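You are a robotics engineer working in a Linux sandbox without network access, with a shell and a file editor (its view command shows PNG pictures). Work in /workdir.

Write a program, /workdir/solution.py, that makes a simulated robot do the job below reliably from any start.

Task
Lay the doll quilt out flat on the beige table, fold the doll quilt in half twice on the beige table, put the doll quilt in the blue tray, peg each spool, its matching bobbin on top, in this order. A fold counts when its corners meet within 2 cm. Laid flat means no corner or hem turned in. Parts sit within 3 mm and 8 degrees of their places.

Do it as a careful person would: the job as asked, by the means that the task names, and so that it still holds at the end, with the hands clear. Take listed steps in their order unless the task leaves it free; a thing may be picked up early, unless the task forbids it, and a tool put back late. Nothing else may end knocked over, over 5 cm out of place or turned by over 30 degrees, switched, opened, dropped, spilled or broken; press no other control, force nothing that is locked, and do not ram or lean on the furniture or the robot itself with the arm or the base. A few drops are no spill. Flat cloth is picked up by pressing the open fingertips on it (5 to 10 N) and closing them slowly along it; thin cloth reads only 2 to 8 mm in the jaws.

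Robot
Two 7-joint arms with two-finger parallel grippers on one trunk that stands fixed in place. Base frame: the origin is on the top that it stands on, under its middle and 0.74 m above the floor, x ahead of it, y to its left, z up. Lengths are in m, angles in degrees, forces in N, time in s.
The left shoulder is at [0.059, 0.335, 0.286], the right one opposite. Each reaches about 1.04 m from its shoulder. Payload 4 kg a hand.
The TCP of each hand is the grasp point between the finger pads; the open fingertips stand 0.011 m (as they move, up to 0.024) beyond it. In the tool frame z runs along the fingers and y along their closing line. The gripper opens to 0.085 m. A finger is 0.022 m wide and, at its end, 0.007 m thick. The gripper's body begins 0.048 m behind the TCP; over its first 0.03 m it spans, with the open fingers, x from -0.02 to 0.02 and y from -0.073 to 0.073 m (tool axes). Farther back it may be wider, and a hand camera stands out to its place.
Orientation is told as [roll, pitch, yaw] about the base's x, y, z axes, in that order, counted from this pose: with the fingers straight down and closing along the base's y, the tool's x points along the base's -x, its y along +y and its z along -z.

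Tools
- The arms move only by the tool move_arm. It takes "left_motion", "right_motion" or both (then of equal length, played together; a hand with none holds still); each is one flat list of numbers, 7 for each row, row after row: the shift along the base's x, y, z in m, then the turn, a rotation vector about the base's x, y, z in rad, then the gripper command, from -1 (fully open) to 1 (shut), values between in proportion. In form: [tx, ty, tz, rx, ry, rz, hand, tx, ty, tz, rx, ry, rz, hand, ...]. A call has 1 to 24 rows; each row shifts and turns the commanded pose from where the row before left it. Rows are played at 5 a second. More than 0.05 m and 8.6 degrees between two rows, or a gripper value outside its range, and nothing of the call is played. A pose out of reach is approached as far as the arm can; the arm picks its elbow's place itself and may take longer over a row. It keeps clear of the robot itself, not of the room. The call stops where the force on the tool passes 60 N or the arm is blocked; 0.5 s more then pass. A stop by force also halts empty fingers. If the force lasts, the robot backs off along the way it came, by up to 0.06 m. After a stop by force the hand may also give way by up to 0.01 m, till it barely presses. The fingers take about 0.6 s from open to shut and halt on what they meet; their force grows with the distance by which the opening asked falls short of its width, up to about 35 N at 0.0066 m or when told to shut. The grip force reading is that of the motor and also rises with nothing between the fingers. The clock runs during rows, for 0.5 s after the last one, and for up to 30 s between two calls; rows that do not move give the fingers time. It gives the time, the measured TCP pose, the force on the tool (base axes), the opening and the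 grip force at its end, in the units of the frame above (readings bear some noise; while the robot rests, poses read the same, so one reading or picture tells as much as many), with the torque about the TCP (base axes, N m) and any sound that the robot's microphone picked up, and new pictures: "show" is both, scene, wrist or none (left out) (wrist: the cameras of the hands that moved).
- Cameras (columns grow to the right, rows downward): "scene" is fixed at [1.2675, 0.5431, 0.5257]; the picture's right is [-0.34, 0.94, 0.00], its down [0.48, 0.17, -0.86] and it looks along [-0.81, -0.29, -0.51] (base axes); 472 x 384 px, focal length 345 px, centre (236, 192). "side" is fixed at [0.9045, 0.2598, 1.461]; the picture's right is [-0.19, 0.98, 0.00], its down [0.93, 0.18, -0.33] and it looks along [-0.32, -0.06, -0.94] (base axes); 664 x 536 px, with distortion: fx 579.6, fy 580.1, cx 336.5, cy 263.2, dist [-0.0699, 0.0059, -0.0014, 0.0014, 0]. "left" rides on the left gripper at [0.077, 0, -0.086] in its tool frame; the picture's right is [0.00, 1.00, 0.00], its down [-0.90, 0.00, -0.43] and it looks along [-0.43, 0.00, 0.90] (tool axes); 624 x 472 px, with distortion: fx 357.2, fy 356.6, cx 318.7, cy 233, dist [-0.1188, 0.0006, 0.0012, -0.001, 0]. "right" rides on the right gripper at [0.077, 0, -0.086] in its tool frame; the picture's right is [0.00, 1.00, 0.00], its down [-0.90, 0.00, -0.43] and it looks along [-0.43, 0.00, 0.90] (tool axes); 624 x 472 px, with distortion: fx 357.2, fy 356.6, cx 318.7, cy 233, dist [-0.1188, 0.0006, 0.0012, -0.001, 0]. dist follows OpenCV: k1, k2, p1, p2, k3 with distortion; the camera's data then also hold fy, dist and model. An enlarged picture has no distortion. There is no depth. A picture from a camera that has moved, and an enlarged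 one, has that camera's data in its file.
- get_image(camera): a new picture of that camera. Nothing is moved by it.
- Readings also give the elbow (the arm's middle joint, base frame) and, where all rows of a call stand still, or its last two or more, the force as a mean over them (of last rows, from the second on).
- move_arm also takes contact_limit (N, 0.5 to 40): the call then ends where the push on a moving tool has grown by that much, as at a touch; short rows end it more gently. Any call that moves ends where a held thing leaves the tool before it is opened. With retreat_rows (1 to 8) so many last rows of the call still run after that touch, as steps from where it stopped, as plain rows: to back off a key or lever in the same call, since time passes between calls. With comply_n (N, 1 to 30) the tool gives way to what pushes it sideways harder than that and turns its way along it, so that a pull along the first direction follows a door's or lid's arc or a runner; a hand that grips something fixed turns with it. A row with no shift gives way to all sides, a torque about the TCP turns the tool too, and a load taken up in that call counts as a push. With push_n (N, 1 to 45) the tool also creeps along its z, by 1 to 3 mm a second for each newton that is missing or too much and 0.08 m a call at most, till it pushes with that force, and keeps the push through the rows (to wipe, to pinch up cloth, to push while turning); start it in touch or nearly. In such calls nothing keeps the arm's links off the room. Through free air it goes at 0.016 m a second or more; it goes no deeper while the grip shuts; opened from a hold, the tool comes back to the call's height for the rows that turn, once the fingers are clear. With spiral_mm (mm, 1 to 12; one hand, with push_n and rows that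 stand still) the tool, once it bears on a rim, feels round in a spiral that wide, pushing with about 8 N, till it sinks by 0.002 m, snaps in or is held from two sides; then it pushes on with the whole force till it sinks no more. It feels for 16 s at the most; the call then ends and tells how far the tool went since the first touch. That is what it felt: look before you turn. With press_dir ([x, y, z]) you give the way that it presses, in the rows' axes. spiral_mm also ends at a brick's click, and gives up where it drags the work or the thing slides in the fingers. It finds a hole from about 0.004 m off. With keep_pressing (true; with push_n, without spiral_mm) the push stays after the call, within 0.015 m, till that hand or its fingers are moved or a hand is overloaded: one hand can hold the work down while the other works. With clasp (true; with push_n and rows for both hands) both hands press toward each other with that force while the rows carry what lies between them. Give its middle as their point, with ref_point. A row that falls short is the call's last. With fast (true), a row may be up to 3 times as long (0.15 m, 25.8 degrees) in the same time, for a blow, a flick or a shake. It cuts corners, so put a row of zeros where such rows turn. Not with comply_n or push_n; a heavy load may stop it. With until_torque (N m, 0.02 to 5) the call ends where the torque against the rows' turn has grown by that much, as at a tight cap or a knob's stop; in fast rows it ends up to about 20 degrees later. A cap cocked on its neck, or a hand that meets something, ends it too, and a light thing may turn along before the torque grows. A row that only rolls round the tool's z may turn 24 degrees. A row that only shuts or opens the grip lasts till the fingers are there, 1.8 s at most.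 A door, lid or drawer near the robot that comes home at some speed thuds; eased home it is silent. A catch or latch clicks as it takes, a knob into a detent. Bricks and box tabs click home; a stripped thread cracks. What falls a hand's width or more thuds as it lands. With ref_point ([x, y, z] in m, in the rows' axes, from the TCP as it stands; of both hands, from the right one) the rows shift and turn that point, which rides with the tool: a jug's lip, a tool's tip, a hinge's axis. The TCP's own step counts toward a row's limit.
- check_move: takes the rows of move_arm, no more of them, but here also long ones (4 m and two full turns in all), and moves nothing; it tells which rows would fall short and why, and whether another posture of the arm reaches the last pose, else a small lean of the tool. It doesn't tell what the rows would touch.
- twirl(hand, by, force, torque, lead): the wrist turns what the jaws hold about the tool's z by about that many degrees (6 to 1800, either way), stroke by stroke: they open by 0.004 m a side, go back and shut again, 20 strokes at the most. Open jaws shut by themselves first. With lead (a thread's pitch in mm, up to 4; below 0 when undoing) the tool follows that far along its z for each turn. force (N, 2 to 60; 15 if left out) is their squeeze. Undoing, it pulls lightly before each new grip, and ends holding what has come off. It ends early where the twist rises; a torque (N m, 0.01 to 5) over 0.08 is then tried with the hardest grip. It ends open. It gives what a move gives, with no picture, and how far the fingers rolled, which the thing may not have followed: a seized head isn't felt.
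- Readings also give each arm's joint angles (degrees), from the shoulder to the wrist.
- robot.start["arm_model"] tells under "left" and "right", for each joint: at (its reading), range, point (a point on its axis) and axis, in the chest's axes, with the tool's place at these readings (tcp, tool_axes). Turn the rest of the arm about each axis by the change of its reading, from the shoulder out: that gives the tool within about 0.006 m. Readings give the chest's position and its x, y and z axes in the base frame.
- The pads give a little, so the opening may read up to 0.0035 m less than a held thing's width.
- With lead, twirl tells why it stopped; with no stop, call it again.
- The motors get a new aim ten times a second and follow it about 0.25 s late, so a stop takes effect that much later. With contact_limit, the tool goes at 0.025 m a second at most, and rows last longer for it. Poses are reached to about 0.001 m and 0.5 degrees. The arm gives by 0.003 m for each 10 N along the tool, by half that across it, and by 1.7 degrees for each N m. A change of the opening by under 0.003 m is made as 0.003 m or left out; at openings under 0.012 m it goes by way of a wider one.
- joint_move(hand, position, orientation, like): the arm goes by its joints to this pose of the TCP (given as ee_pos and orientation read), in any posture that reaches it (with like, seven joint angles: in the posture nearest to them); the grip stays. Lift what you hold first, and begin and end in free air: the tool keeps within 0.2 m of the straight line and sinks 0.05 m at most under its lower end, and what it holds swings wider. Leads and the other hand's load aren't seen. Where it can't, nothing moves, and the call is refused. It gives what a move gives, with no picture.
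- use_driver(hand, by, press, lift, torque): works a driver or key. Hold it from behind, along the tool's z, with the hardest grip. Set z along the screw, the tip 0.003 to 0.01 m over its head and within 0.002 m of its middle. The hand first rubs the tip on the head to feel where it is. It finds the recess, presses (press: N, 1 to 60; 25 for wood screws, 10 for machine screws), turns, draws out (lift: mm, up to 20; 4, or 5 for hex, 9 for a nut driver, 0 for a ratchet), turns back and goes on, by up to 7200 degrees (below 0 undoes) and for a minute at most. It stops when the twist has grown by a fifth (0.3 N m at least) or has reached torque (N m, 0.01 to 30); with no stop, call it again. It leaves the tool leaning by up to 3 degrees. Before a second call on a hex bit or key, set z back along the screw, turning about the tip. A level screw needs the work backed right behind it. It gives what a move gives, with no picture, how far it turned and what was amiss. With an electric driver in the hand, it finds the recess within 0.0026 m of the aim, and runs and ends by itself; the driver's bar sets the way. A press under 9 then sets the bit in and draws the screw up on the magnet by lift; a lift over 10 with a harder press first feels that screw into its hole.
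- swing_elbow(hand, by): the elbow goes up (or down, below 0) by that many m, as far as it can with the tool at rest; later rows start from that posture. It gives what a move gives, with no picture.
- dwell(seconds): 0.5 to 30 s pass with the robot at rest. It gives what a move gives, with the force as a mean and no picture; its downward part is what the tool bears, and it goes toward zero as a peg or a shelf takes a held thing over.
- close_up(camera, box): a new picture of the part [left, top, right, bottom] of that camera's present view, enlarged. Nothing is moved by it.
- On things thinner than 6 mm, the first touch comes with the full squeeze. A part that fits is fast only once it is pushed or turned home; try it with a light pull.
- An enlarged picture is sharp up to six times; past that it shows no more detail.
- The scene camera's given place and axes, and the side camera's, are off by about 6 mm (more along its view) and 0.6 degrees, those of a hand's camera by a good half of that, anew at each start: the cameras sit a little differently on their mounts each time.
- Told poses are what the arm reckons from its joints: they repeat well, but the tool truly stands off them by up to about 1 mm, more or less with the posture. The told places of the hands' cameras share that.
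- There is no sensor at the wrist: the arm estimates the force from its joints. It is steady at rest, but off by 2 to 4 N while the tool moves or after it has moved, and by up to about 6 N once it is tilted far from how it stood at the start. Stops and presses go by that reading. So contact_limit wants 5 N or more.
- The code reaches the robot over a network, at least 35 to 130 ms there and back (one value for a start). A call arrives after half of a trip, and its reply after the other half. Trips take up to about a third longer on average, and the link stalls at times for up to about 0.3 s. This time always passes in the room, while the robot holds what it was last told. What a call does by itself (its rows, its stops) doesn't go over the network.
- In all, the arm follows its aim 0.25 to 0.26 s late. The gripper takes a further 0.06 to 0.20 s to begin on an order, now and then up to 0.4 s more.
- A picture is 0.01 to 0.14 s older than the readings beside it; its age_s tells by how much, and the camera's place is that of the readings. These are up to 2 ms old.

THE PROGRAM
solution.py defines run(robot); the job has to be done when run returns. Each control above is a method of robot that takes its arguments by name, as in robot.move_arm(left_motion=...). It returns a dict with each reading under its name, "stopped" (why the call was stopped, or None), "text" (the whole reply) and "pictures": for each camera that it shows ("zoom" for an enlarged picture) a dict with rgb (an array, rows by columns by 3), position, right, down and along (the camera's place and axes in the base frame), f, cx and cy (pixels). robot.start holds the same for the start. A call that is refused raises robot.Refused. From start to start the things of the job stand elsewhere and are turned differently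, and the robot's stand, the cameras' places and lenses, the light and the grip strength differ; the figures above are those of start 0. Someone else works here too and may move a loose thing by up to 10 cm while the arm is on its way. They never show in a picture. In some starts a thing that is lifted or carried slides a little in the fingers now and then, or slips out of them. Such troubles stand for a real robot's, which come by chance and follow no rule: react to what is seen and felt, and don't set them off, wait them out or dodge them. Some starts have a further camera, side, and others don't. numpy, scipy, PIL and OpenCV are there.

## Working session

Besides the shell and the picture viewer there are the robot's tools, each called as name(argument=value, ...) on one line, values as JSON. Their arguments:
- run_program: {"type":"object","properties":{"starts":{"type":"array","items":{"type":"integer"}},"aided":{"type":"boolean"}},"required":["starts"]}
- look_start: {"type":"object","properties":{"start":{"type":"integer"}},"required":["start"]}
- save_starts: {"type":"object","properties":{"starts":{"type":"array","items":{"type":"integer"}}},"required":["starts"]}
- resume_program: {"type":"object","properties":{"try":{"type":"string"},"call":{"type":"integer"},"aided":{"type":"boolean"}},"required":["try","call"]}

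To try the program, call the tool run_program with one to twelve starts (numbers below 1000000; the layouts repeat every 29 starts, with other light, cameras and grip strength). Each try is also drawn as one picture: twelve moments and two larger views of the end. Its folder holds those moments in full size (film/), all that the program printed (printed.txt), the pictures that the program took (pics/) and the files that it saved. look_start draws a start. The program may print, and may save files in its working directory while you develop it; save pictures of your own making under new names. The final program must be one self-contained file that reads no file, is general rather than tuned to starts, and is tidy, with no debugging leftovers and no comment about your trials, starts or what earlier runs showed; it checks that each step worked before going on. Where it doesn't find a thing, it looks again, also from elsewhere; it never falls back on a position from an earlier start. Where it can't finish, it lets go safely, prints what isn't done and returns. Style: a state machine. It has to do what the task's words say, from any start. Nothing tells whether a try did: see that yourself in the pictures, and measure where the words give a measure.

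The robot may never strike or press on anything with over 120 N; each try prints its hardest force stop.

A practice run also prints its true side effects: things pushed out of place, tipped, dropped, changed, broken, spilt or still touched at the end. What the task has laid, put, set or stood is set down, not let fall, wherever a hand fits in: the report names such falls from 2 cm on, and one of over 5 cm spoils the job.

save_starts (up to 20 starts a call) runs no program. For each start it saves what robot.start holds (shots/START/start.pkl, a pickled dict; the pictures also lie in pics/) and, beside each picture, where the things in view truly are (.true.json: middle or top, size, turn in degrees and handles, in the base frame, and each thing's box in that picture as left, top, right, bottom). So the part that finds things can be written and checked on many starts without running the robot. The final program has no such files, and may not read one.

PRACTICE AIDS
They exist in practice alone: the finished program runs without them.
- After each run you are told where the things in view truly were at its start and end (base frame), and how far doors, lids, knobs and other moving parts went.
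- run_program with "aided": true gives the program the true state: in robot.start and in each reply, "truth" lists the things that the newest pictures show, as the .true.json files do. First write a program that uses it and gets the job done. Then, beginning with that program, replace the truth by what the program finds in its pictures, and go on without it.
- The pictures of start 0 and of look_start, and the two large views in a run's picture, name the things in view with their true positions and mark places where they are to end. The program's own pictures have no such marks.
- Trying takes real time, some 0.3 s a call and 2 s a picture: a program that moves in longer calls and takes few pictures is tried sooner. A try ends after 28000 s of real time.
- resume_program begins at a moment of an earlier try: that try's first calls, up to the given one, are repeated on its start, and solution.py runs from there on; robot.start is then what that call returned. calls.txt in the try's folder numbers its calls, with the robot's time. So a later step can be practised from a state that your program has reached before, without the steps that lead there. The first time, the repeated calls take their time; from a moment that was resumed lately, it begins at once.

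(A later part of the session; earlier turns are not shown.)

```bash
cd /workdir; cat src/f_cloth.py
```

```text
# ---------------------------------------------------------------------------- handling the quilt

@dataclass
class Pinch:
    """Where open fingertips press on the cloth, and how the hand shifts while they close."""
    xy: np.ndarray
    yaw: float
    lean: float
    width: float
    shift: tuple = (0.0, 0.0)


PACKET_SPAN, PACKET_YAW = 0.128, TABLE_YAW + 40


def stance(hand, direction, span):
    """The yaw and lean of one of two hands side by side, the left one toward the direction.

    Hands that are close lean apart, to keep their wrists clear of each other.
    """
    lean = np.interp(span, [PACKET_SPAN, 0.22], [9.0, 0.0]) * (1 if hand == "left" else -1)
    return (direction, lean) if span < 0.16 and (span > 0.115 or hand == "right") else (direction + 180, -lean)


def pair(middle, z, direction, span, trail=(0.0, 0.0)):
    """Way points for both hands side by side. trail is a further tilt, for hands that are close."""
    ways = {}
    for hand, side in zip(HANDS, (1, -1)):
        yaw, lean = stance(hand, direction, span)
        ways[hand] = dict(p=at(middle + side * span / 2 * along(direction), z), yaw=yaw,
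                          tilt="reach" if span > 0.22 or z > 0.26 else leaning(yaw, lean) + trail)
    return ways


class QuiltHandler:
    """Looks at, spreads, folds and carries the quilt.

    Cloth is always lifted clear and then drawn over the table as it is lowered, so that it
    comes to lie straight behind the hands.
    """

    HELD_GAP = 0.0009

    def __init__(self, arms, eyes, scene):
        self.arms, self.eyes, self.scene = arms, eyes, scene
        self.area = None
        self.untouched = False

    def look(self):
        """Finds the quilt's whole outline from above, with more pictures where one doesn't do."""
        scene = self.scene
        near = self.area.centre if scene.quilt is None else scene.quilt.centre
        spots = [self.area.centre + u * U + v * V for u, v in ((0, 0), (0.27, 0.1), (-0.3, -0.05), (0.27, -0.12))]
        hand = "left" if near @ U > self.area.centre @ U + 0.12 or near @ U < self.area.centre @ U - 0.15 else "right"
        aim, views = near, []
        for _ in range(5):
            self.arms.park(HANDS[hand == "left"])
            offset, height = (0.11, 0.51) if hand == "right" else (0.0, 0.42)
            views.append(self.eyes.look_down(hand, aim - offset * U, height, TABLE_YAW + 180))
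            scene.note_furniture(views[-1])
            quilt = find_quilt(views, near, scene)
            if quilt is not None and not len(quilt.hidden):
                scene.quilt, self.untouched = quilt, True
                show(quilt)  #DBG
                return quilt
            if quilt is None:
                hand, near, views = "left", spots[0], []
                spots.append(spots.pop(0))
            aim = near if quilt is None else 0.7 * quilt.hidden[len(quilt.hidden) // 2] + 0.3 * quilt.centre
        raise Mishap("the whole quilt doesn't show")

    def feasible(self, pinches):
        """Gives each pinch the least lean that its hand can take there; tells whether all have one."""
        obstacles = self.scene.obstacles(cloth=False)
        for hand, pinch in pinches.items():
            for lean in sorted(pinch.lean + np.arange(-30, 31, 2), key=lambda lean: abs(lean - pinch.lean)):
                tilt = leaning(pinch.yaw, lean)
                if (all(in_reach(hand, at(pinch.xy, z), pinch.yaw, tilt) for z in (0.02, 0.12))
                        and clearance(at(pinch.xy, 0.022), tool_axes(pinch.yaw, tilt), pinch.width, obstacles) > 0.005):
                    pinch.lean = lean
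                    break
            else:
                return False
        return True

    def touch(self, pinches, quilt):
        """Sets the open fingertips on the cloth, after a closer look at each spot."""
        arms, self.untouched = self.arms, False
        ways = {h: [dict(p=at(p.xy, 0.10), yaw=p.yaw, tilt=leaning(p.yaw, p.lean), gap=p.width)] for h, p in pinches.items()}
        if len(pinches) == 2:
            apart = pinches["left"].xy - pinches["right"].xy
            aside = unit(apart) * max(0.32 - norm(apart), 0.0) / 2
            for hand, side in zip(HANDS, (1, -1)):
                ways[hand].insert(0, dict(ways[hand][0], p=at(pinches[hand].xy + side * aside, 0.17)))
        else:
            (hand, only), = pinches.items()
            arms.park(HANDS[hand == "left"])
            ways[hand].insert(0, dict(ways[hand][0], p=at(only.xy, 0.17)))
        arms.move(ways)
        for hand, pinch in pinches.items():
            if norm(arms.pos(hand) - at(pinch.xy, 0.10)) > 0.006:
                raise Mishap("the %s hand doesn't get to the quilt" % hand)
            if quilt is None: continue  #DBG
            drift = quilt.drift(self.eyes.look(hand), pinch.xy)
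            if drift is not None:
                pinch.xy = pinch.xy + drift
            elif not quilt.still_at(self.eyes.last, pinch.xy):
                raise Mishap("the quilt has moved")
        arms.move({h: [dict(p=at(p.xy, 0.036), yaw=p.yaw, tilt=leaning(p.yaw, p.lean))] for h, p in pinches.items()})
        arms.move({h: [dict(p=at(p.xy, 0.005))] for h, p in pinches.items()}, step=0.005, contact_limit=6)
        mark('touch', arms)  #DBG

    def pinch(self, pinches, quilt, push=7):
        """Presses the open fingertips on the cloth and closes them along it."""
        arms = self.arms
        self.touch(pinches, quilt)
        arms.play({h: [[*np.divide(p.shift, 4), 0, 0, 0, 0, grip] for grip in np.linspace(arms.grip[h], 1, 5)[1:]]
                   + [[0, 0, 0, 0, 0, 0, 1]] for h, p in pinches.items()}, push_n=push)
        mark('closed', arms)  #DBG
        self.check_grip(pinches)

    def gather(self, pinches, quilt, press):
        """A pinch for several layers: slow, and under a steady press that keeps them from sliding on each other."""
        arms = self.arms
        self.touch(pinches, quilt)
        ways = {h: [] for h in pinches}
        for hand, pinch in pinches.items():
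            start = arms.pos(hand)
            for closed, share in zip((0, 0, 0, 0.04, 0.08, 0.13, 0.19, 0.26, 0.34, 0.43, 0.53, 0.64, 0.76, 0.88, 1, 1, 1), [1] * 13 + [0.7] + [0.3] * 3):
                gap = pinch.width * (1 - closed)
                longer = (tip_reach(gap) - tip_reach(pinch.width)) * arms.axes(hand)[:, 2]
                ways[hand].append(dict(p=start + at(closed * np.array(pinch.shift), -share * press * ARM_GIVE) - longer, gap=gap))
        k = PAR.get('lead', 0) if len(ways) == 2 and pinch.shift[0] == 0 else 0  #DBG
        if k: ways = dict(left=ways['left'][:1] * k + ways['left'], right=ways['right'] + ways['right'][-1:] * k)  #DBG
        arms.move(ways)
        mark('closed', arms)  #DBG
        self.check_grip(pinches)

    def check_grip(self, hands):
        for hand in hands:
            if self.arms.gap(hand) < self.HELD_GAP:
                raise Mishap("the %s hand has no cloth" % hand)

    def carry(self, pairs, step=0.045):
        self.arms.move({h: [ways[h] for ways in pairs] for h in HANDS}, step=step)
        mark('carried', self.arms)  #DBG
        self.check_grip(HANDS)

    def held_pair(self):
        """The middle between the hands, and the direction and distance from the right one to the left."""
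        left, right = (self.arms.pos(h)[:2] for h in HANDS)
        return (left + right) / 2, heading(left - right), norm(left - right)

    def release(self, hands, gap):
        """Opens the fingers and draws them out of the cloth, the two hands away from each other."""
        arms = self.arms
        arms.set_gap(hands, gap)
        out = {h: arms.pos(h) - 0.05 * arms.axes(h)[:, 2] for h in hands}
        ways = {h: [dict(p=p), dict(p=at(p, max(p[2], 0.13)))] for h, p in out.items()}
        if len(hands) == 2:
            middle, direction, span = self.held_pair()
            for hand, way in pair(middle, 0.2, direction, max(span, 0.32)).items():
                ways[hand].append(dict(p=way["p"], tilt="reach"))
        while arms.move(ways, may_stop=True) and "left the tool" in arms.read["stopped"]:
            pass
        mark('released', arms)  #DBG

    def put_down(self):
        """After a mishap, lowers whatever cloth is still held onto the work area and lets go."""
        arms, area = self.arms, self.area
        shut = [h for h in HANDS if arms.grip[h] > 0.99]
        if any(arms.gap(h) >= self.HELD_GAP and arms.pos(h)[2] > 0.06 for h in shut):
            middle, direction, span = self.held_pair()
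            close = len(shut) == 2 and span < 0.16
            high, angle = (0.24, PACKET_YAW + 30) if close else (0.39, area.angle)
            path = [(area.centre + 0.06 * V, high), (area.centre + 0.03 * V, 0.2), (area.centre - 0.1 * V, 0.05)]
            if len(shut) == 2:
                pairs = [pair(middle, high, direction, span)] + [pair(xy, z, angle, span) for xy, z in path]
                ways = {h: [ways[h] for ways in pairs] for h in HANDS}
            else:
                ways = {h: [dict(p=at(xy, z), tilt="reach") for xy, z in [(arms.pos(h), high)] + path] for h in shut}
            arms.move(ways, may_stop=True)
            self.scene.quilt = None
        if shut:
            self.release(shut, 0.04)

    def drape(self, quilt, skip):
        """Lifts the quilt by a corner, or the likeliest thing to one, and draws it out along its diagonal."""
        arms, hand = self.arms, "left"
        merit = (np.minimum(quilt.turn, 90) / 90 + quilt.is_hem + 4 * np.linalg.norm(quilt.outline - quilt.centre, axis=1))
        choices = []
        for i in np.argsort(-merit):
            if len(choices) <= skip and all(norm(quilt.outline[i] - c.xy) > 0.05 for c in choices):
                inward = quilt.inward_at(i)
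                options = [Pinch(quilt.outline[i] + 0.038 * inward, heading(inward) + turn, 0.0, 0.05) for turn in (90, -90)]
                choices += [p for p in options if self.feasible({hand: p})][:1]
        if not choices:
            raise Mishap("no edge of the quilt is in reach")
        log('DRAPE', skip, round(choices[-1].xy @ U, 3), round(choices[-1].xy @ V, 3))  #DBG
        self.pinch({hand: choices[-1]}, quilt)
        forward = -unit(self.area.axes.sum(0))
        ways = [dict(p=at(self.area.centre + d * forward, z), yaw=heading(forward) - 90, tilt="reach")
                for d, z in ((-0.28, 0.48), (-0.23, 0.34), (0.12, 0.07), (0.21, 0.04))]
        arms.go(hand, dict(p=at(arms.pos(hand), 0.12)), dict(p=at((arms.pos(hand)[:2] + quilt.centre) / 2, 0.36), tilt="reach"), ways[0])
        mark('hanging', arms)  #DBG
        self.check_grip([hand])
        arms.go(hand, *ways[1:], step=0.035)
        self.release([hand], 0.05)
        self.scene.quilt = None

    def edge_pinches(self, edge, inset, depth, width):
        """A pinch across an edge near each of its ends, or None if the hands can't get there."""
        for give in ((0, 0), (0.025, 0), (0, 0.025), (0.05, 0), (0, 0.05)):
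            spots = edge.spots(inset + give[0], inset + give[1])
            if abs(wrap(heading(spots[0] - spots[1]) - TABLE_YAW - 35)) > 90:
                spots.reverse()
            apart = spots[0] - spots[1]
            pinches = {h: Pinch(xy + depth * edge.inward, *stance(h, heading(apart), norm(apart)), width, width / 2 * edge.inward)
                       for h, xy in zip(HANDS, spots)}
            if norm(apart) > 0.18 and self.feasible(pinches):
                return pinches
        return None

    def spread(self, quilt, edges):
        """Lifts the quilt by the best of these edges, pulls that taut and lays it down square."""
        def merit(edge, pinches):
            return min(norm(pinches["left"].xy - pinches["right"].xy), 0.28) + 0.14 * edge.hem

        grasps = [(edge, pinches) for edge in edges for pinches in [self.edge_pinches(edge, PAR.get('inset', 0.022), 0.034, 0.05)] if pinches]
        if not grasps:
            return False
        edge, pinches = max(grasps, key=lambda grasp: merit(*grasp))
        log('SPREAD', round(edge.length, 3), round(edge.hem, 2), [(round(p.xy @ U, 3), round(p.xy @ V, 3), p.lean) for p in pinches.values()])  #DBG
        self.pinch(pinches, quilt)
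        arms, area = self.arms, self.area
        middle, direction, span = self.held_pair()
        forward = -np.sign(edge.inward @ across(along(direction))) * area.axes[1]
        centre = area.centre + np.clip((middle - quilt.centre) @ along(direction), -0.03, 0.03) * area.axes[0]
        arms.move({h: [dict(p=at(arms.pos(h), 0.12))] for h in HANDS})
        self.carry([pair((middle + quilt.centre) / 2, 0.3, direction, span),
                    pair(centre - 0.08 * forward, 0.39, (direction + area.angle) / 2, span),
                    pair(centre - 0.16 * forward, 0.39, area.angle, span)])
        taut = pair(centre - 0.16 * forward, 0.39, area.angle, max(span, 0.37))
        arms.move({h: [dict(p=taut[h]["p"])] for h in HANDS}, step=0.004, contact_limit=5)
        log('stretch', round(span, 3), round(self.held_pair()[2], 3))  #DBG
        self.check_grip(HANDS)
        span = max(span, self.held_pair()[2] - 0.008)
        self.carry([pair(centre + d * forward, z, area.angle, span) for d, z in
                    ((-0.21, 0.35), (-0.18, 0.29), (0.03, 0.10), (0.145, 0.07), (0.11, 0.033))], step=0.03)
        if PAR.get('rel', 1):
            arms.move({h: [dict(p=at(arms.pos(h), 0.015))] for h in HANDS}, step=0.005, contact_limit=5)
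            arms.play({h: [[*(0.045 * forward + outward * 0.004 * area.axes[0]) / 4, 0, 0, 0, 0, grip]
                           for grip in np.linspace(1, grip_command(0.05), 5)[1:]] for h, outward in zip(HANDS, (1, -1))}, push_n=5)
        self.release(HANDS, 0.05)
        self.scene.quilt = None
        return True

    def smooth(self, quilt):
        """Presses on a whole hem and drags the quilt by it, which draws out the rucks behind."""
        arms, area = self.arms, self.area
        hems = [edge for edge in quilt.edges if edge.hem > 0.85 and edge.length > 0.29 and abs(edge.inward @ area.axes[1]) > 0.8]
        drags = []
        for edge in hems:
            spots = self.edge_pinches(edge, 0.035, 0.024, 0.02)
            forward = -np.sign(edge.inward @ area.axes[1]) * area.axes[1]
            lead = (edge.points.mean(0) - area.centre) @ forward
            if spots and lead < QUILT_SIDE / 2 + 0.03:
                drags.append((np.ptp(edge.depths) + 0.2 * lead, edge, spots, forward, lead))
        if not drags:
            return False
        _, edge, spots, forward, lead = min(drags, key=lambda drag: drag[0])
        log('SMOOTH', round(lead, 3), forward @ V)  #DBG
        self.touch(spots, quilt)
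        middle, _, span = self.held_pair()
        aside = (middle - area.centre) @ area.axes[0] - np.clip((edge.points.mean(0) - area.centre) @ area.axes[0], -0.03, 0.03)
        goal = area.centre + (max(QUILT_SIDE / 2, lead + 0.055) - 0.024) * forward + aside * area.axes[0]
        arms.play({h: [[*(way["p"] - arms.pos(h))[:2] / 7, 0, 0, 0, 0, arms.grip[h]]] * 7
                   for h, way in pair(goal, 0.0, area.angle, span + 0.008).items()}, push_n=5)
        self.release(HANDS, 0.02)
        self.scene.quilt = None
        return True

    def line_pinches(self, middle, direction, span, width, shift=(0.0, 0.0)):
        """Two pinches across a line, or None if the hands can't get there."""
        pinches = {h: Pinch(way["p"][:2], *stance(h, direction, span), width, shift)
                   for h, way in pair(middle, 0.0, direction, span).items()}
        return pinches if self.feasible(pinches) else None

    def first_fold_pinches(self, quilt):
        return self.line_pinches(quilt.box.centre, quilt.box.angle, quilt.box.size[0] - 0.035, 0.05)

    def fold_once(self, quilt):
        """Lifts the flat quilt along its middle and lays the two halves down on each other."""
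        pinches = self.first_fold_pinches(quilt)
        self.pinch(pinches, quilt)
        middle, direction, span = self.held_pair()
        centre, forward = self.area.centre, self.area.axes[1]
        self.carry([pair(middle, 0.05, direction, span), pair(middle - 0.04 * forward, 0.2, direction, span)]
                   + [pair(centre + d * forward, z, self.area.angle, span) for d, z in
                      ((-0.14, 0.20), (-0.11, 0.15), (0.0, 0.05), (0.04, 0.035))], step=0.03)
        self.release(HANDS, 0.05)
        self.scene.quilt = None

    def lay_packet(self, goal, angle, path):
        """Lifts what both hands hold, swings it round to an angle and lays it down with the fingers trailing.

        The path's points are the distance ahead of the goal, the height, and the lean of the fingers.
        """
        middle, direction, span = self.held_pair()
        span += PAR.get('st', 0.004)
        forward = along(angle - 90)
        ahead, high, lean = path[0]
        turns = [(t, direction + t * (angle - direction)) for t in (1 / 3, 2 / 3)]
        self.carry([pair(middle, 0.05, direction, span), pair(middle, high, direction, span)]
                   + [pair(middle + t * (goal + ahead * forward - middle), high, turned, span, -t * lean * along(turned - 90)) for t, turned in turns]
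                   + [pair(goal + ahead * forward, high, angle, span, -lean * forward)], step=0.04)
        self.carry([pair(goal + d * forward, z, angle, span, -lean * forward) for d, z, lean in path[1:]], step=0.03)
        self.release(HANDS, 0.035)
        self.scene.quilt = None

    def fold_twice(self, quilt):
        """Lifts the folded strip across its middle and lays the two halves down on each other."""
        box = quilt.box
        direction = box.angle + 90 * (box.size[0] > box.size[1])
        middle = box.centre + PAR.get('o2', 0.003) * along(direction + 90) - PAR.get('l2', 0.003) * along(direction)
        if PAR.get('pre'):  #DBG
            self.gather({'right': Pinch(middle, direction, 0.0, FULL_GAP)}, quilt, 24); self.release(['right'], 0.04); quilt = None  #DBG
        pinches = self.line_pinches(middle, direction, PAR.get('span2', PACKET_SPAN), PAR.get('w2', FULL_GAP))
        if pinches is None:
            return False
        self.gather(pinches, quilt, PAR.get('push2', 25))
        self.lay_packet(self.area.centre - 0.03 * U + 0.02 * V, PACKET_YAW,
                        ((-0.14, 0.21, 35), (-0.09, 0.15, 35), (0.0, 0.065, 35), (0.025, 0.04, 35), (0.04, 0.03, 35)))
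        return True

    def stow(self, quilt):
        """Lifts the packet by its second fold and lays it into the tray, square with the walls."""
        box, tray = quilt.box, self.scene.tray
        turns = int(np.round((PACKET_YAW - box.angle) / 90))
        direction = box.angle + 90 * turns
        inward = along(direction + 90)
        width = PAR.get('w3', 0.07)
        edge = box.centre - inward * (np.roll(box.size, turns)[1] / 2 - width / 2 + PAR.get('d3', 0.01))
        edge = edge + along(direction) * quilt.middle_along(edge, along(direction))
        pinches = self.line_pinches(edge, direction, PACKET_SPAN, width, width / 2 * inward)
        if pinches is None:
            return False
        self.gather(pinches, quilt, PAR.get('push3', 12))
        square = (tray.angle - TABLE_YAW + 45) % 90 - 45
        self.lay_packet(tray.centre, TABLE_YAW + 90 + np.clip(square, -25, 15),
                        PAR.get('path3', ((-0.07, 0.20, 35), (-0.07, 0.16, 35), (-0.05, 0.125, 30), (0.02, 0.06, 20), (0.035, 0.04, 20))))
        return True
```

```bash
cd /workdir; cat src/h_job.py; cat dev/dbg.py; cat dev/r_all.py; cat dev/build.sh; cat dev/fl.sh
```

```text
# ---------------------------------------------------------------------------- the job

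class State(Enum):
    SURVEY = "find everything on the table"
    CLEAR = "clear the work area"
    FLATTEN = "lay the quilt out flat"
    FOLD_ONCE = "fold the quilt in half"
    FOLD_TWICE = "fold the quilt in half again"
    STOW = "put the quilt in the tray"
    CHECK_TRAY = "see that the quilt lies folded in the tray"
    PEG = "peg the spools and bobbins"
    CHECK_PEGS = "see that the spools and bobbins sit on their pegs"
    DONE = "nothing"


TRIES = {State.SURVEY: 12, State.CLEAR: 30, State.FLATTEN: 45, State.FOLD_ONCE: 14, State.FOLD_TWICE: 14,
         State.STOW: 14, State.CHECK_TRAY: 10, State.PEG: 30, State.CHECK_PEGS: 40}
PART_KEYS = [(colour, kind) for colour in ("orange", "teal") for kind in ("spool", "bobbin")]
SURVEY_SPOTS = [u * U + v * V for u, v in ((0.67, -0.27), (0.48, -0.22), (0.16, -0.2), (0.66, 0.08), (0.76, -0.36), (0.34, -0.1))]


class Job:
    """The state machine. Each state looks first, does one step and names the next state."""

    def __init__(self, robot):
        self.robot = robot
        self.arms = Arms(robot)
        self.eyes = Eyes(self.arms)
        self.scene = Scene()
        self.cloth = QuiltHandler(self.arms, self.eyes, self.scene)
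        self.parts = PartHandler(self.arms, self.eyes, self.scene)
        self.moves = ''

    def run(self, state=State.SURVEY):
        tries = dict(TRIES)
        while state is not State.DONE and tries[state] > 0:
            tries[state] -= 1
            enter(state)  #DBG
            try:
                state = getattr(self, state.name.lower())()
            except (Mishap, self.robot.Refused) as mishap:
                print("%s: %s" % (state.value, mishap))
                log('MISHAP', mishap)  #DBG
                self.recover()
        self.withdraw()
        if state is not State.DONE:
            states = list(State)
            print("Not done: " + "; ".join(s.value for s in states[states.index(state):-1]))

    def recover(self):
        """Puts down whatever the hands hold, so that the step can begin afresh."""
        for _ in range(3):
            try:
                if self.parts.hold:
                    self.parts.check_grip()
                    self.parts.set_down(self.parts.free_spot(self.arms.pos(PartHandler.HAND)))
                self.cloth.put_down()
                return
            except (Mishap, self.robot.Refused):
                continue
        self.parts.hold = None

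    def withdraw(self):
        for hand in HANDS:
            with suppress(Mishap, self.robot.Refused):
                self.arms.park(hand)

    def missing_parts(self):
        return [key for key in PART_KEYS if key not in self.scene.parts and key not in self.scene.pegged]

    def search(self, spots, enough):
        """Looks down on spot after spot, noting what shows, till there is enough."""
        scene = self.scene
        self.arms.park("right")
        for spot in spots:
            if enough():
                return
            view = self.eyes.look_down("left", spot, 0.44, TABLE_YAW + 180 if spot @ U > 0.4 else None)
            scene.note_furniture(view)
            quilt = find_quilt([view], spot, scene)
            if quilt is not None and (scene.quilt is None or not len(quilt.hidden)):
                scene.quilt = quilt
            for part in find_parts(view, spot, 0.3):
                key = part.colour, part.kind
                doubtful = not part.upright and (key in scene.parts or quilt is not None and quilt.covers(part.top))
                if part.colour and key not in scene.pegged and not doubtful and not (key in scene.parts and scene.parts[key].upright):
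                    scene.parts[key] = part
                    log('part', part, true_top(key))  #DBG

    def survey(self):
        scene = self.scene
        self.search(SURVEY_SPOTS, lambda: scene.tray and scene.stand and scene.quilt and not self.missing_parts())
        return State.CLEAR if scene.tray and scene.stand else State.SURVEY

    def in_the_way(self):
        """The parts that the quilt could sweep away or come to lie on."""
        area, quilt = self.cloth.area, self.scene.quilt
        swept = Rect(area.centre, area.angle, (QUILT_SIDE, 2 * QUILT_SIDE))
        keys = []
        for key, part in self.scene.parts.items():
            margin = 0.05 if part.kind == "spool" else 0.033
            beside = quilt is not None and np.linalg.norm(quilt.outline - part.top[:2], axis=1).min() < margin
            if beside or swept.distance(part.top) < margin:
                keys.append(key)
        return swept, keys

    def clear(self):
        self.cloth.area = self.scene.work_area()
        log('area', self.cloth.area.centre @ U, self.cloth.area.centre @ V, self.cloth.area.angle)  #DBG
        self.search(SURVEY_SPOTS, lambda: not self.missing_parts())
        swept, keys = self.in_the_way()
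        if not keys:
            return State.FLATTEN
        spot = self.parts.free_spot(self.scene.parts[keys[0]].top, swept)
        self.parts.pick(keys[0], spot)
        self.parts.set_down(spot)
        return State.CLEAR

    def flatten(self):
        quilt = self.cloth.look()
        if quilt.flat and self.cloth.first_fold_pinches(quilt):
            return State.FOLD_ONCE
        self.cloth.area = self.scene.work_area()
        moves = self.moves
        since_drape = moves.rpartition("d")[2]
        edges = [edge for edge in quilt.edges if edge.hem > 0.6 or since_drape.count("l") < 2]
        if quilt.share > 0.78 and not moves.endswith("sss") and (quilt.share > 0.9 or not moves.endswith("s")) and self.cloth.smooth(quilt):
            self.moves += "s"
        elif since_drape.count("l") < 5 and self.cloth.spread(quilt, edges):
            self.moves += "l"
        else:
            self.moves += "d"
            self.cloth.drape(quilt, skip=moves.count("d") // 2 % 3)
        return State.FLATTEN

    def seen_quilt(self):
        """The quilt as it lies now, looked at again unless it was left alone since the last look."""
        return self.scene.quilt if self.cloth.untouched else self.cloth.look()

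    def fold_once(self):
        self.moves = ''
        quilt = self.seen_quilt()
        if not (quilt.flat and self.cloth.first_fold_pinches(quilt)):
            return State.FLATTEN
        self.cloth.fold_once(quilt)
        return State.FOLD_TWICE

    def fold_twice(self):
        quilt = self.cloth.look()
        return State.STOW if quilt.folded(1) and self.cloth.fold_twice(quilt) else State.FLATTEN

    def stow(self):
        quilt = self.cloth.look()
        if not quilt.folded(2):
            return State.FLATTEN
        self.scene.note_furniture(self.eyes.look_down("right", self.scene.tray.centre + 0.07 * U, 0.42, TABLE_YAW + 180))
        return State.CHECK_TRAY if self.cloth.stow(quilt) else State.FLATTEN

    def check_tray(self):
        self.arms.park("right")
        view = self.eyes.look_down("left", self.scene.tray.centre + 0.04 * V, 0.4)
        self.scene.note_furniture(view)
        self.scene.quilt = find_quilt([view], self.scene.tray.centre, self.scene)
        show(self.scene.quilt)  #DBG
        return State.PEG

    def peg(self):
        scene, parts = self.scene, self.parts
        key = next(key for key in PART_KEYS if key not in scene.pegged)
        self.search(SURVEY_SPOTS, lambda: key in scene.parts)
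        if key not in scene.parts:
            raise Mishap("the %s %s doesn't show" % key)
        if not scene.parts[key].upright:
            parts.stand_up(key, parts.free_spot(self.cloth.area.centre))
            return State.PEG
        index = PART_KEYS.index(key) // 2
        parts.pick(key, peg_places(scene.stand)[index])
        if parts.hold.part.upright and parts.peg(index):
            scene.pegged[key] = index
        else:
            parts.set_down(parts.free_spot(self.cloth.area.centre + 0.1 * U))
        return State.CHECK_PEGS

    def check_pegs(self):
        """Looks at the pile that was last added to, and at both once they are complete."""
        pegged = self.scene.pegged
        keys = [key for key in pegged if key[1] == "bobbin"] if len(pegged) == len(PART_KEYS) else list(pegged)[-1:]
        for key in keys:
            if not self.parts.seated(key, pegged[key]):
                print("the %s %s doesn't sit on its peg" % key)
                del pegged[key]
        return State.DONE if len(pegged) == len(PART_KEYS) else State.PEG


def run(robot):
    Job(robot).run()


import pickle, time, traceback
PAR = {}
_LOG = open('log.txt', 'w'); _S = dict(n=0, truth=None, t=0, t0=time.time(), hard=0, calls=0)
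def log(*a): print('%6.1f' % _S['t'], *a, file=_LOG, flush=True)
def keep(view, hand):
    _S['n'] += 1; name = 'v%03d_%s' % (_S['n'], hand)
    pic = dict(view.picture); ok, png = cv2.imencode('.png', pic.pop('rgb')[..., ::-1]); open(name + '.png', 'wb').write(png.tobytes())
    pickle.dump((pic, view.tcp, view.tool, view.gap, view.mount, view.cast, _S['truth']), open(name + '.pkl', 'wb'))
    log('   pic', name)
def T(name):
    return (_S.get('all') or {}).get(name)
def true_top(key):
    t = T(key[0] + (' quilting spool' if key[1] == 'spool' else ' bobbin'))
    return t and (t['centre'][:2], t['foot_top_z'], t['tilt'])
def true_rect(name):
    t = T(name); return t and (t['centre'][:2], t['yaw'])
def true_over(self, part):
    if not _S.get('all'): return None
    s = T('peg stand'); t = true_top((part.colour, part.kind))
    pegs = peg_places(Rect(np.array(s['centre'][:2]), s['yaw'], STAND_SIZE))
    return min((np.round((np.array(t[0]) - p) * 1000, 1) for p in pegs), key=norm), t[1:]
def qtruth():
    q = T('doll quilt')
    if not q: return ''
    C = np.array(q['own_corners']); D = np.linalg.norm(C[:, None] - C[None], axis=-1)
    uv = [(int(round(c[:2] @ U * 1000)), int(round(c[:2] @ V * 1000)), int(round(c[2] * 1000))) for c in C]
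    pairs = min(max(D[0, 1], D[2, 3]), max(D[0, 3], D[1, 2]))
    return 'Q %s open %.2f top %.3f pair %.0f all %.0f' % (uv, q['lies_open'], q['top_z'], pairs * 1000, D.max() * 1000)
def mark(tag, arms):
    log('  ', tag, 'gaps', [arms.gap(h) for h in HANDS], 'Fz', [arms.read[h + '_ft_force'][2] for h in HANDS], qtruth())
def enter(state):
    a = _S['job'].arms
    log('== %s  real %.0f calls %d' % (state.name, time.time() - _S['t0'], _S['calls']), 'j3', [a.joints(h)[2] for h in HANDS], 'elbow v %.3f' % (np.array(a.read['left_elbow'][:2]) @ V))
    job = _S['job']; q = job.scene.quilt
    pickle.dump((state.name, job.eyes.mounts, job.eyes.cast, {k: (vars(v) if hasattr(v, '__dict__') else v) for k, v in vars(job.scene).items() if k in ('tray', 'stand', 'board')},
                 {k: vars(v) for k, v in job.scene.parts.items()}, job.scene.pegged, job.cloth.area and vars(job.cloth.area), job.arms.grip), open('state_%03d.pkl' % _S['calls'], 'wb'))
    if PAR.get('stop') and PAR['stop'](state): raise StopIteration
def show(q):
    if q is None: return log('quilt None')
    log('quilt area %.3f flat %s box %s %.1f' % (q.area / QUILT_SIDE**2, q.flat, np.round(q.box.size, 4), q.box.angle),
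        'hem %.2f' % q.is_hem.mean(), qtruth())
    P = q.plan; im = np.ascontiguousarray(P.rgb[..., ::-1].clip(0, 255).astype(np.uint8))
    px = lambda p: tuple(np.round(P.pixel(p)).astype(int).tolist())
    for p in q.outline: cv2.circle(im, px(p), 0, (0, 0, 0), -1)
    for p in q.outline[q.is_hem]: cv2.circle(im, px(p), 1, (0, 255, 0), -1)
    for e in q.edges: cv2.line(im, px(e.points[0]), px(e.points[-1]), (255, 0, 0), 1)
    for c in (T('doll quilt') or {}).get('own_corners', []): cv2.drawMarker(im, px(np.array(c)), (0, 0, 255), 0, 9, 2)
    c = np.array(px(q.centre)).clip(260, im.shape[0] - 260)
    cv2.imwrite('q%03d.jpg' % _S['n'], im[c[1] - 260:c[1] + 260, c[0] - 260:c[0] + 260][::-1])
class Spy:
    def __init__(s, robot):
        s._r = robot; s.start = robot.start; s.Refused = robot.Refused; s.seen(robot.start)
    def seen(s, r):
        _S['t'] = r.get('time_s', _S['t'])
        if r.get('truth'):
            _S['truth'] = r['truth']; _S.setdefault('all', {}).update({t['name']: t for t in r['truth']})
    def __getattr__(s, name):
        def call(**k):
            r = getattr(s._r, name)(**k); s.seen(r); _S['calls'] += 1
            if 'left_elbow' in r and np.array(r['left_elbow'][:2]) @ V > 0.225: log('   ELBOW v %.3f' % (np.array(r['left_elbow'][:2]) @ V), r['left_ee_pos'], r['left_joint angles'])
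            if r.get('stopped') and 'as much as was asked' not in r['stopped'] or 0: log('   STOP', r['stopped'][:150])
            return r
        return call
def start_no():
    import os, re
    m = re.search(r'start(\d+)', os.getcwd()); return int(m.group(1)) if m else -1
def go(robot, state=None, setup=None):
    job = _S['job'] = Job(Spy(robot))
    try:
        if setup: setup(job)
        job.run(*([state] if state else []))
    except StopIteration: log('STOPPED by harness')
    except Exception: log(traceback.format_exc()); print(traceback.format_exc()[-600:])
    log('END real %.0f calls %d' % (time.time() - _S['t0'], _S['calls']), qtruth())
def restore(job, path):
    import glob
    name, mounts, cast, rects, parts, pegged, area, grip = pickle.load(open(glob.glob(path)[0], 'rb'))
    job.eyes.mounts, job.eyes.cast = mounts, cast
    for k, v in rects.items(): setattr(job.scene, k, v and Rect(**v))
    job.scene.parts = {k: Part(**v) for k, v in parts.items()}; job.scene.pegged = pegged
    job.cloth.area = area and Rect(**area); job.arms.grip = grip; job.scene.seen_from = {k: 0.45 for k in rects}
    return State[name]
def corners():
    return np.array(T('doll quilt')['own_corners'])[:, :2]
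def run_no():
    import os, re
    m = re.search(r'(\d+)_start', os.getcwd()); return int(m.group(1)) if m else -1
def snap(tag, half=0.16):
    job = _S['job']; r = job.robot._r; P = _S.get('scenecam') or _S.setdefault('scenecam', r.get_image(camera='scene')['pictures']['scene'])
    c = np.array(T("doll quilt")["centre"]); c[2] = min(job.arms.pos(h)[2] for h in HANDS); c[2] = max(c[2] / 2, 0.02)
    d = c - np.array(P['position']); z = d @ P['along']; x, y = P['cx'] + P['f'] * (d @ P['right']) / z, P['cy'] + P['f'] * (d @ P['down']) / z; w = P['f'] * half / z
    im = r.close_up(camera='scene', box=[int(x - w), int(y - w * 0.8), int(x + w), int(y + w * 0.8)])['pictures']['zoom']['rgb']
    _S['snaps'] = _S.get('snaps', 0) + 1; cv2.imwrite('s%02d_%s.jpg' % (_S['snaps'], tag), im[..., ::-1])
def rel(tag):
    a = _S['job'].arms; C = np.array(T('doll quilt')['own_corners']); L, R = a.pos('left'), a.pos('right')
    s = unit((L - R)[:2]); f = -across(s); m = (L + R) / 2
    D = np.linalg.norm(C[:, None] - C[None], axis=-1).max()
    log('REL %-8s' % tag, [(int((c - m)[:2] @ f * 1000), int((c - m)[:2] @ s * 1000), int(c[2] * 1000)) for c in C], 'all %.0f' % (D * 1000), 'top %.0f' % (T('doll quilt')['top_z'] * 1000), 'gaps', a.gap('left'), a.gap('right'))

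def run(robot):
    TRIES.update({State.FLATTEN: 14, State.FOLD_ONCE: 2, State.FOLD_TWICE: 2, State.STOW: 2, State.PEG: 7})
    PAR.update(rel=start_no() % 2, tol=0.03)
    go(robot)
#!/bin/bash
# build.sh [harness]  -> solution.py ; "final" strips the debug lines
cd /workdir
if [ "$1" = final ]; then cat src/*.py | grep -v '#DBG' > solution.py
else cat src/*.py dev/dbg.py dev/$1.py > solution.py; fi
python3 -m py_compile solution.py && python3 -m pyflakes solution.py 2>/dev/null | head
#!/bin/bash
# compact story of each try of a run number
for d in /workdir/runs/$1_*; do echo -n "$(basename $d): "; python3 - $d/log.txt <<'PY'
import sys,re
out=[]
for l in open(sys.argv[1]):
    m=re.search(r'quilt area (\S+) flat (\S+) box \[(\S+)\s+(\S+)\s*\].*pair (\d+) all (\d+)',l) or re.search(r'quilt area (\S+) flat (\S+) box \[(\S+)\s+(\S+)\s*\]',l)
    if m:
        out.append(m.group(1)[:4].lstrip('0')+('F' if m.group(2)=='True' else ''))
        if st in('FOLD_TWICE','STOW','CHECK_TRAY'): out.append('[%.0fx%.0f %s]'%(float(m.group(3))*1e3,float(m.group(4))*1e3,m.group(5 if st=='FOLD_TWICE' else 6) if m.lastindex>4 else ''))
    m=re.search(r'== (\S+).*calls (\d+)',l)
    if m:
        if m.group(1)!='FLATTEN' and (not out or m.group(1)!=st): out.append(m.group(1)+'@'+m.group(2))
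        st=m.group(1)
    m=re.search(r'SPREAD (\S+) (\S+)',l)
    if m: out.append('L(%s,%s)'%(m.group(1).lstrip('0'),m.group(2)))
    if 'DRAPE' in l: out.append('D')
    if 'SMOOTH' in l: out.append('S')
    if 'MISHAP' in l: out.append('<%s>'%l.split('MISHAP')[1].strip()[:60])
    if 'Traceback' in l: out.append('CRASH')
    if 'ELBOW' in l: out.append('ELBOW')
    if 'END' in l: out.append(l.split('Q')[0].strip())
print(' '.join(out))
PY
done
```

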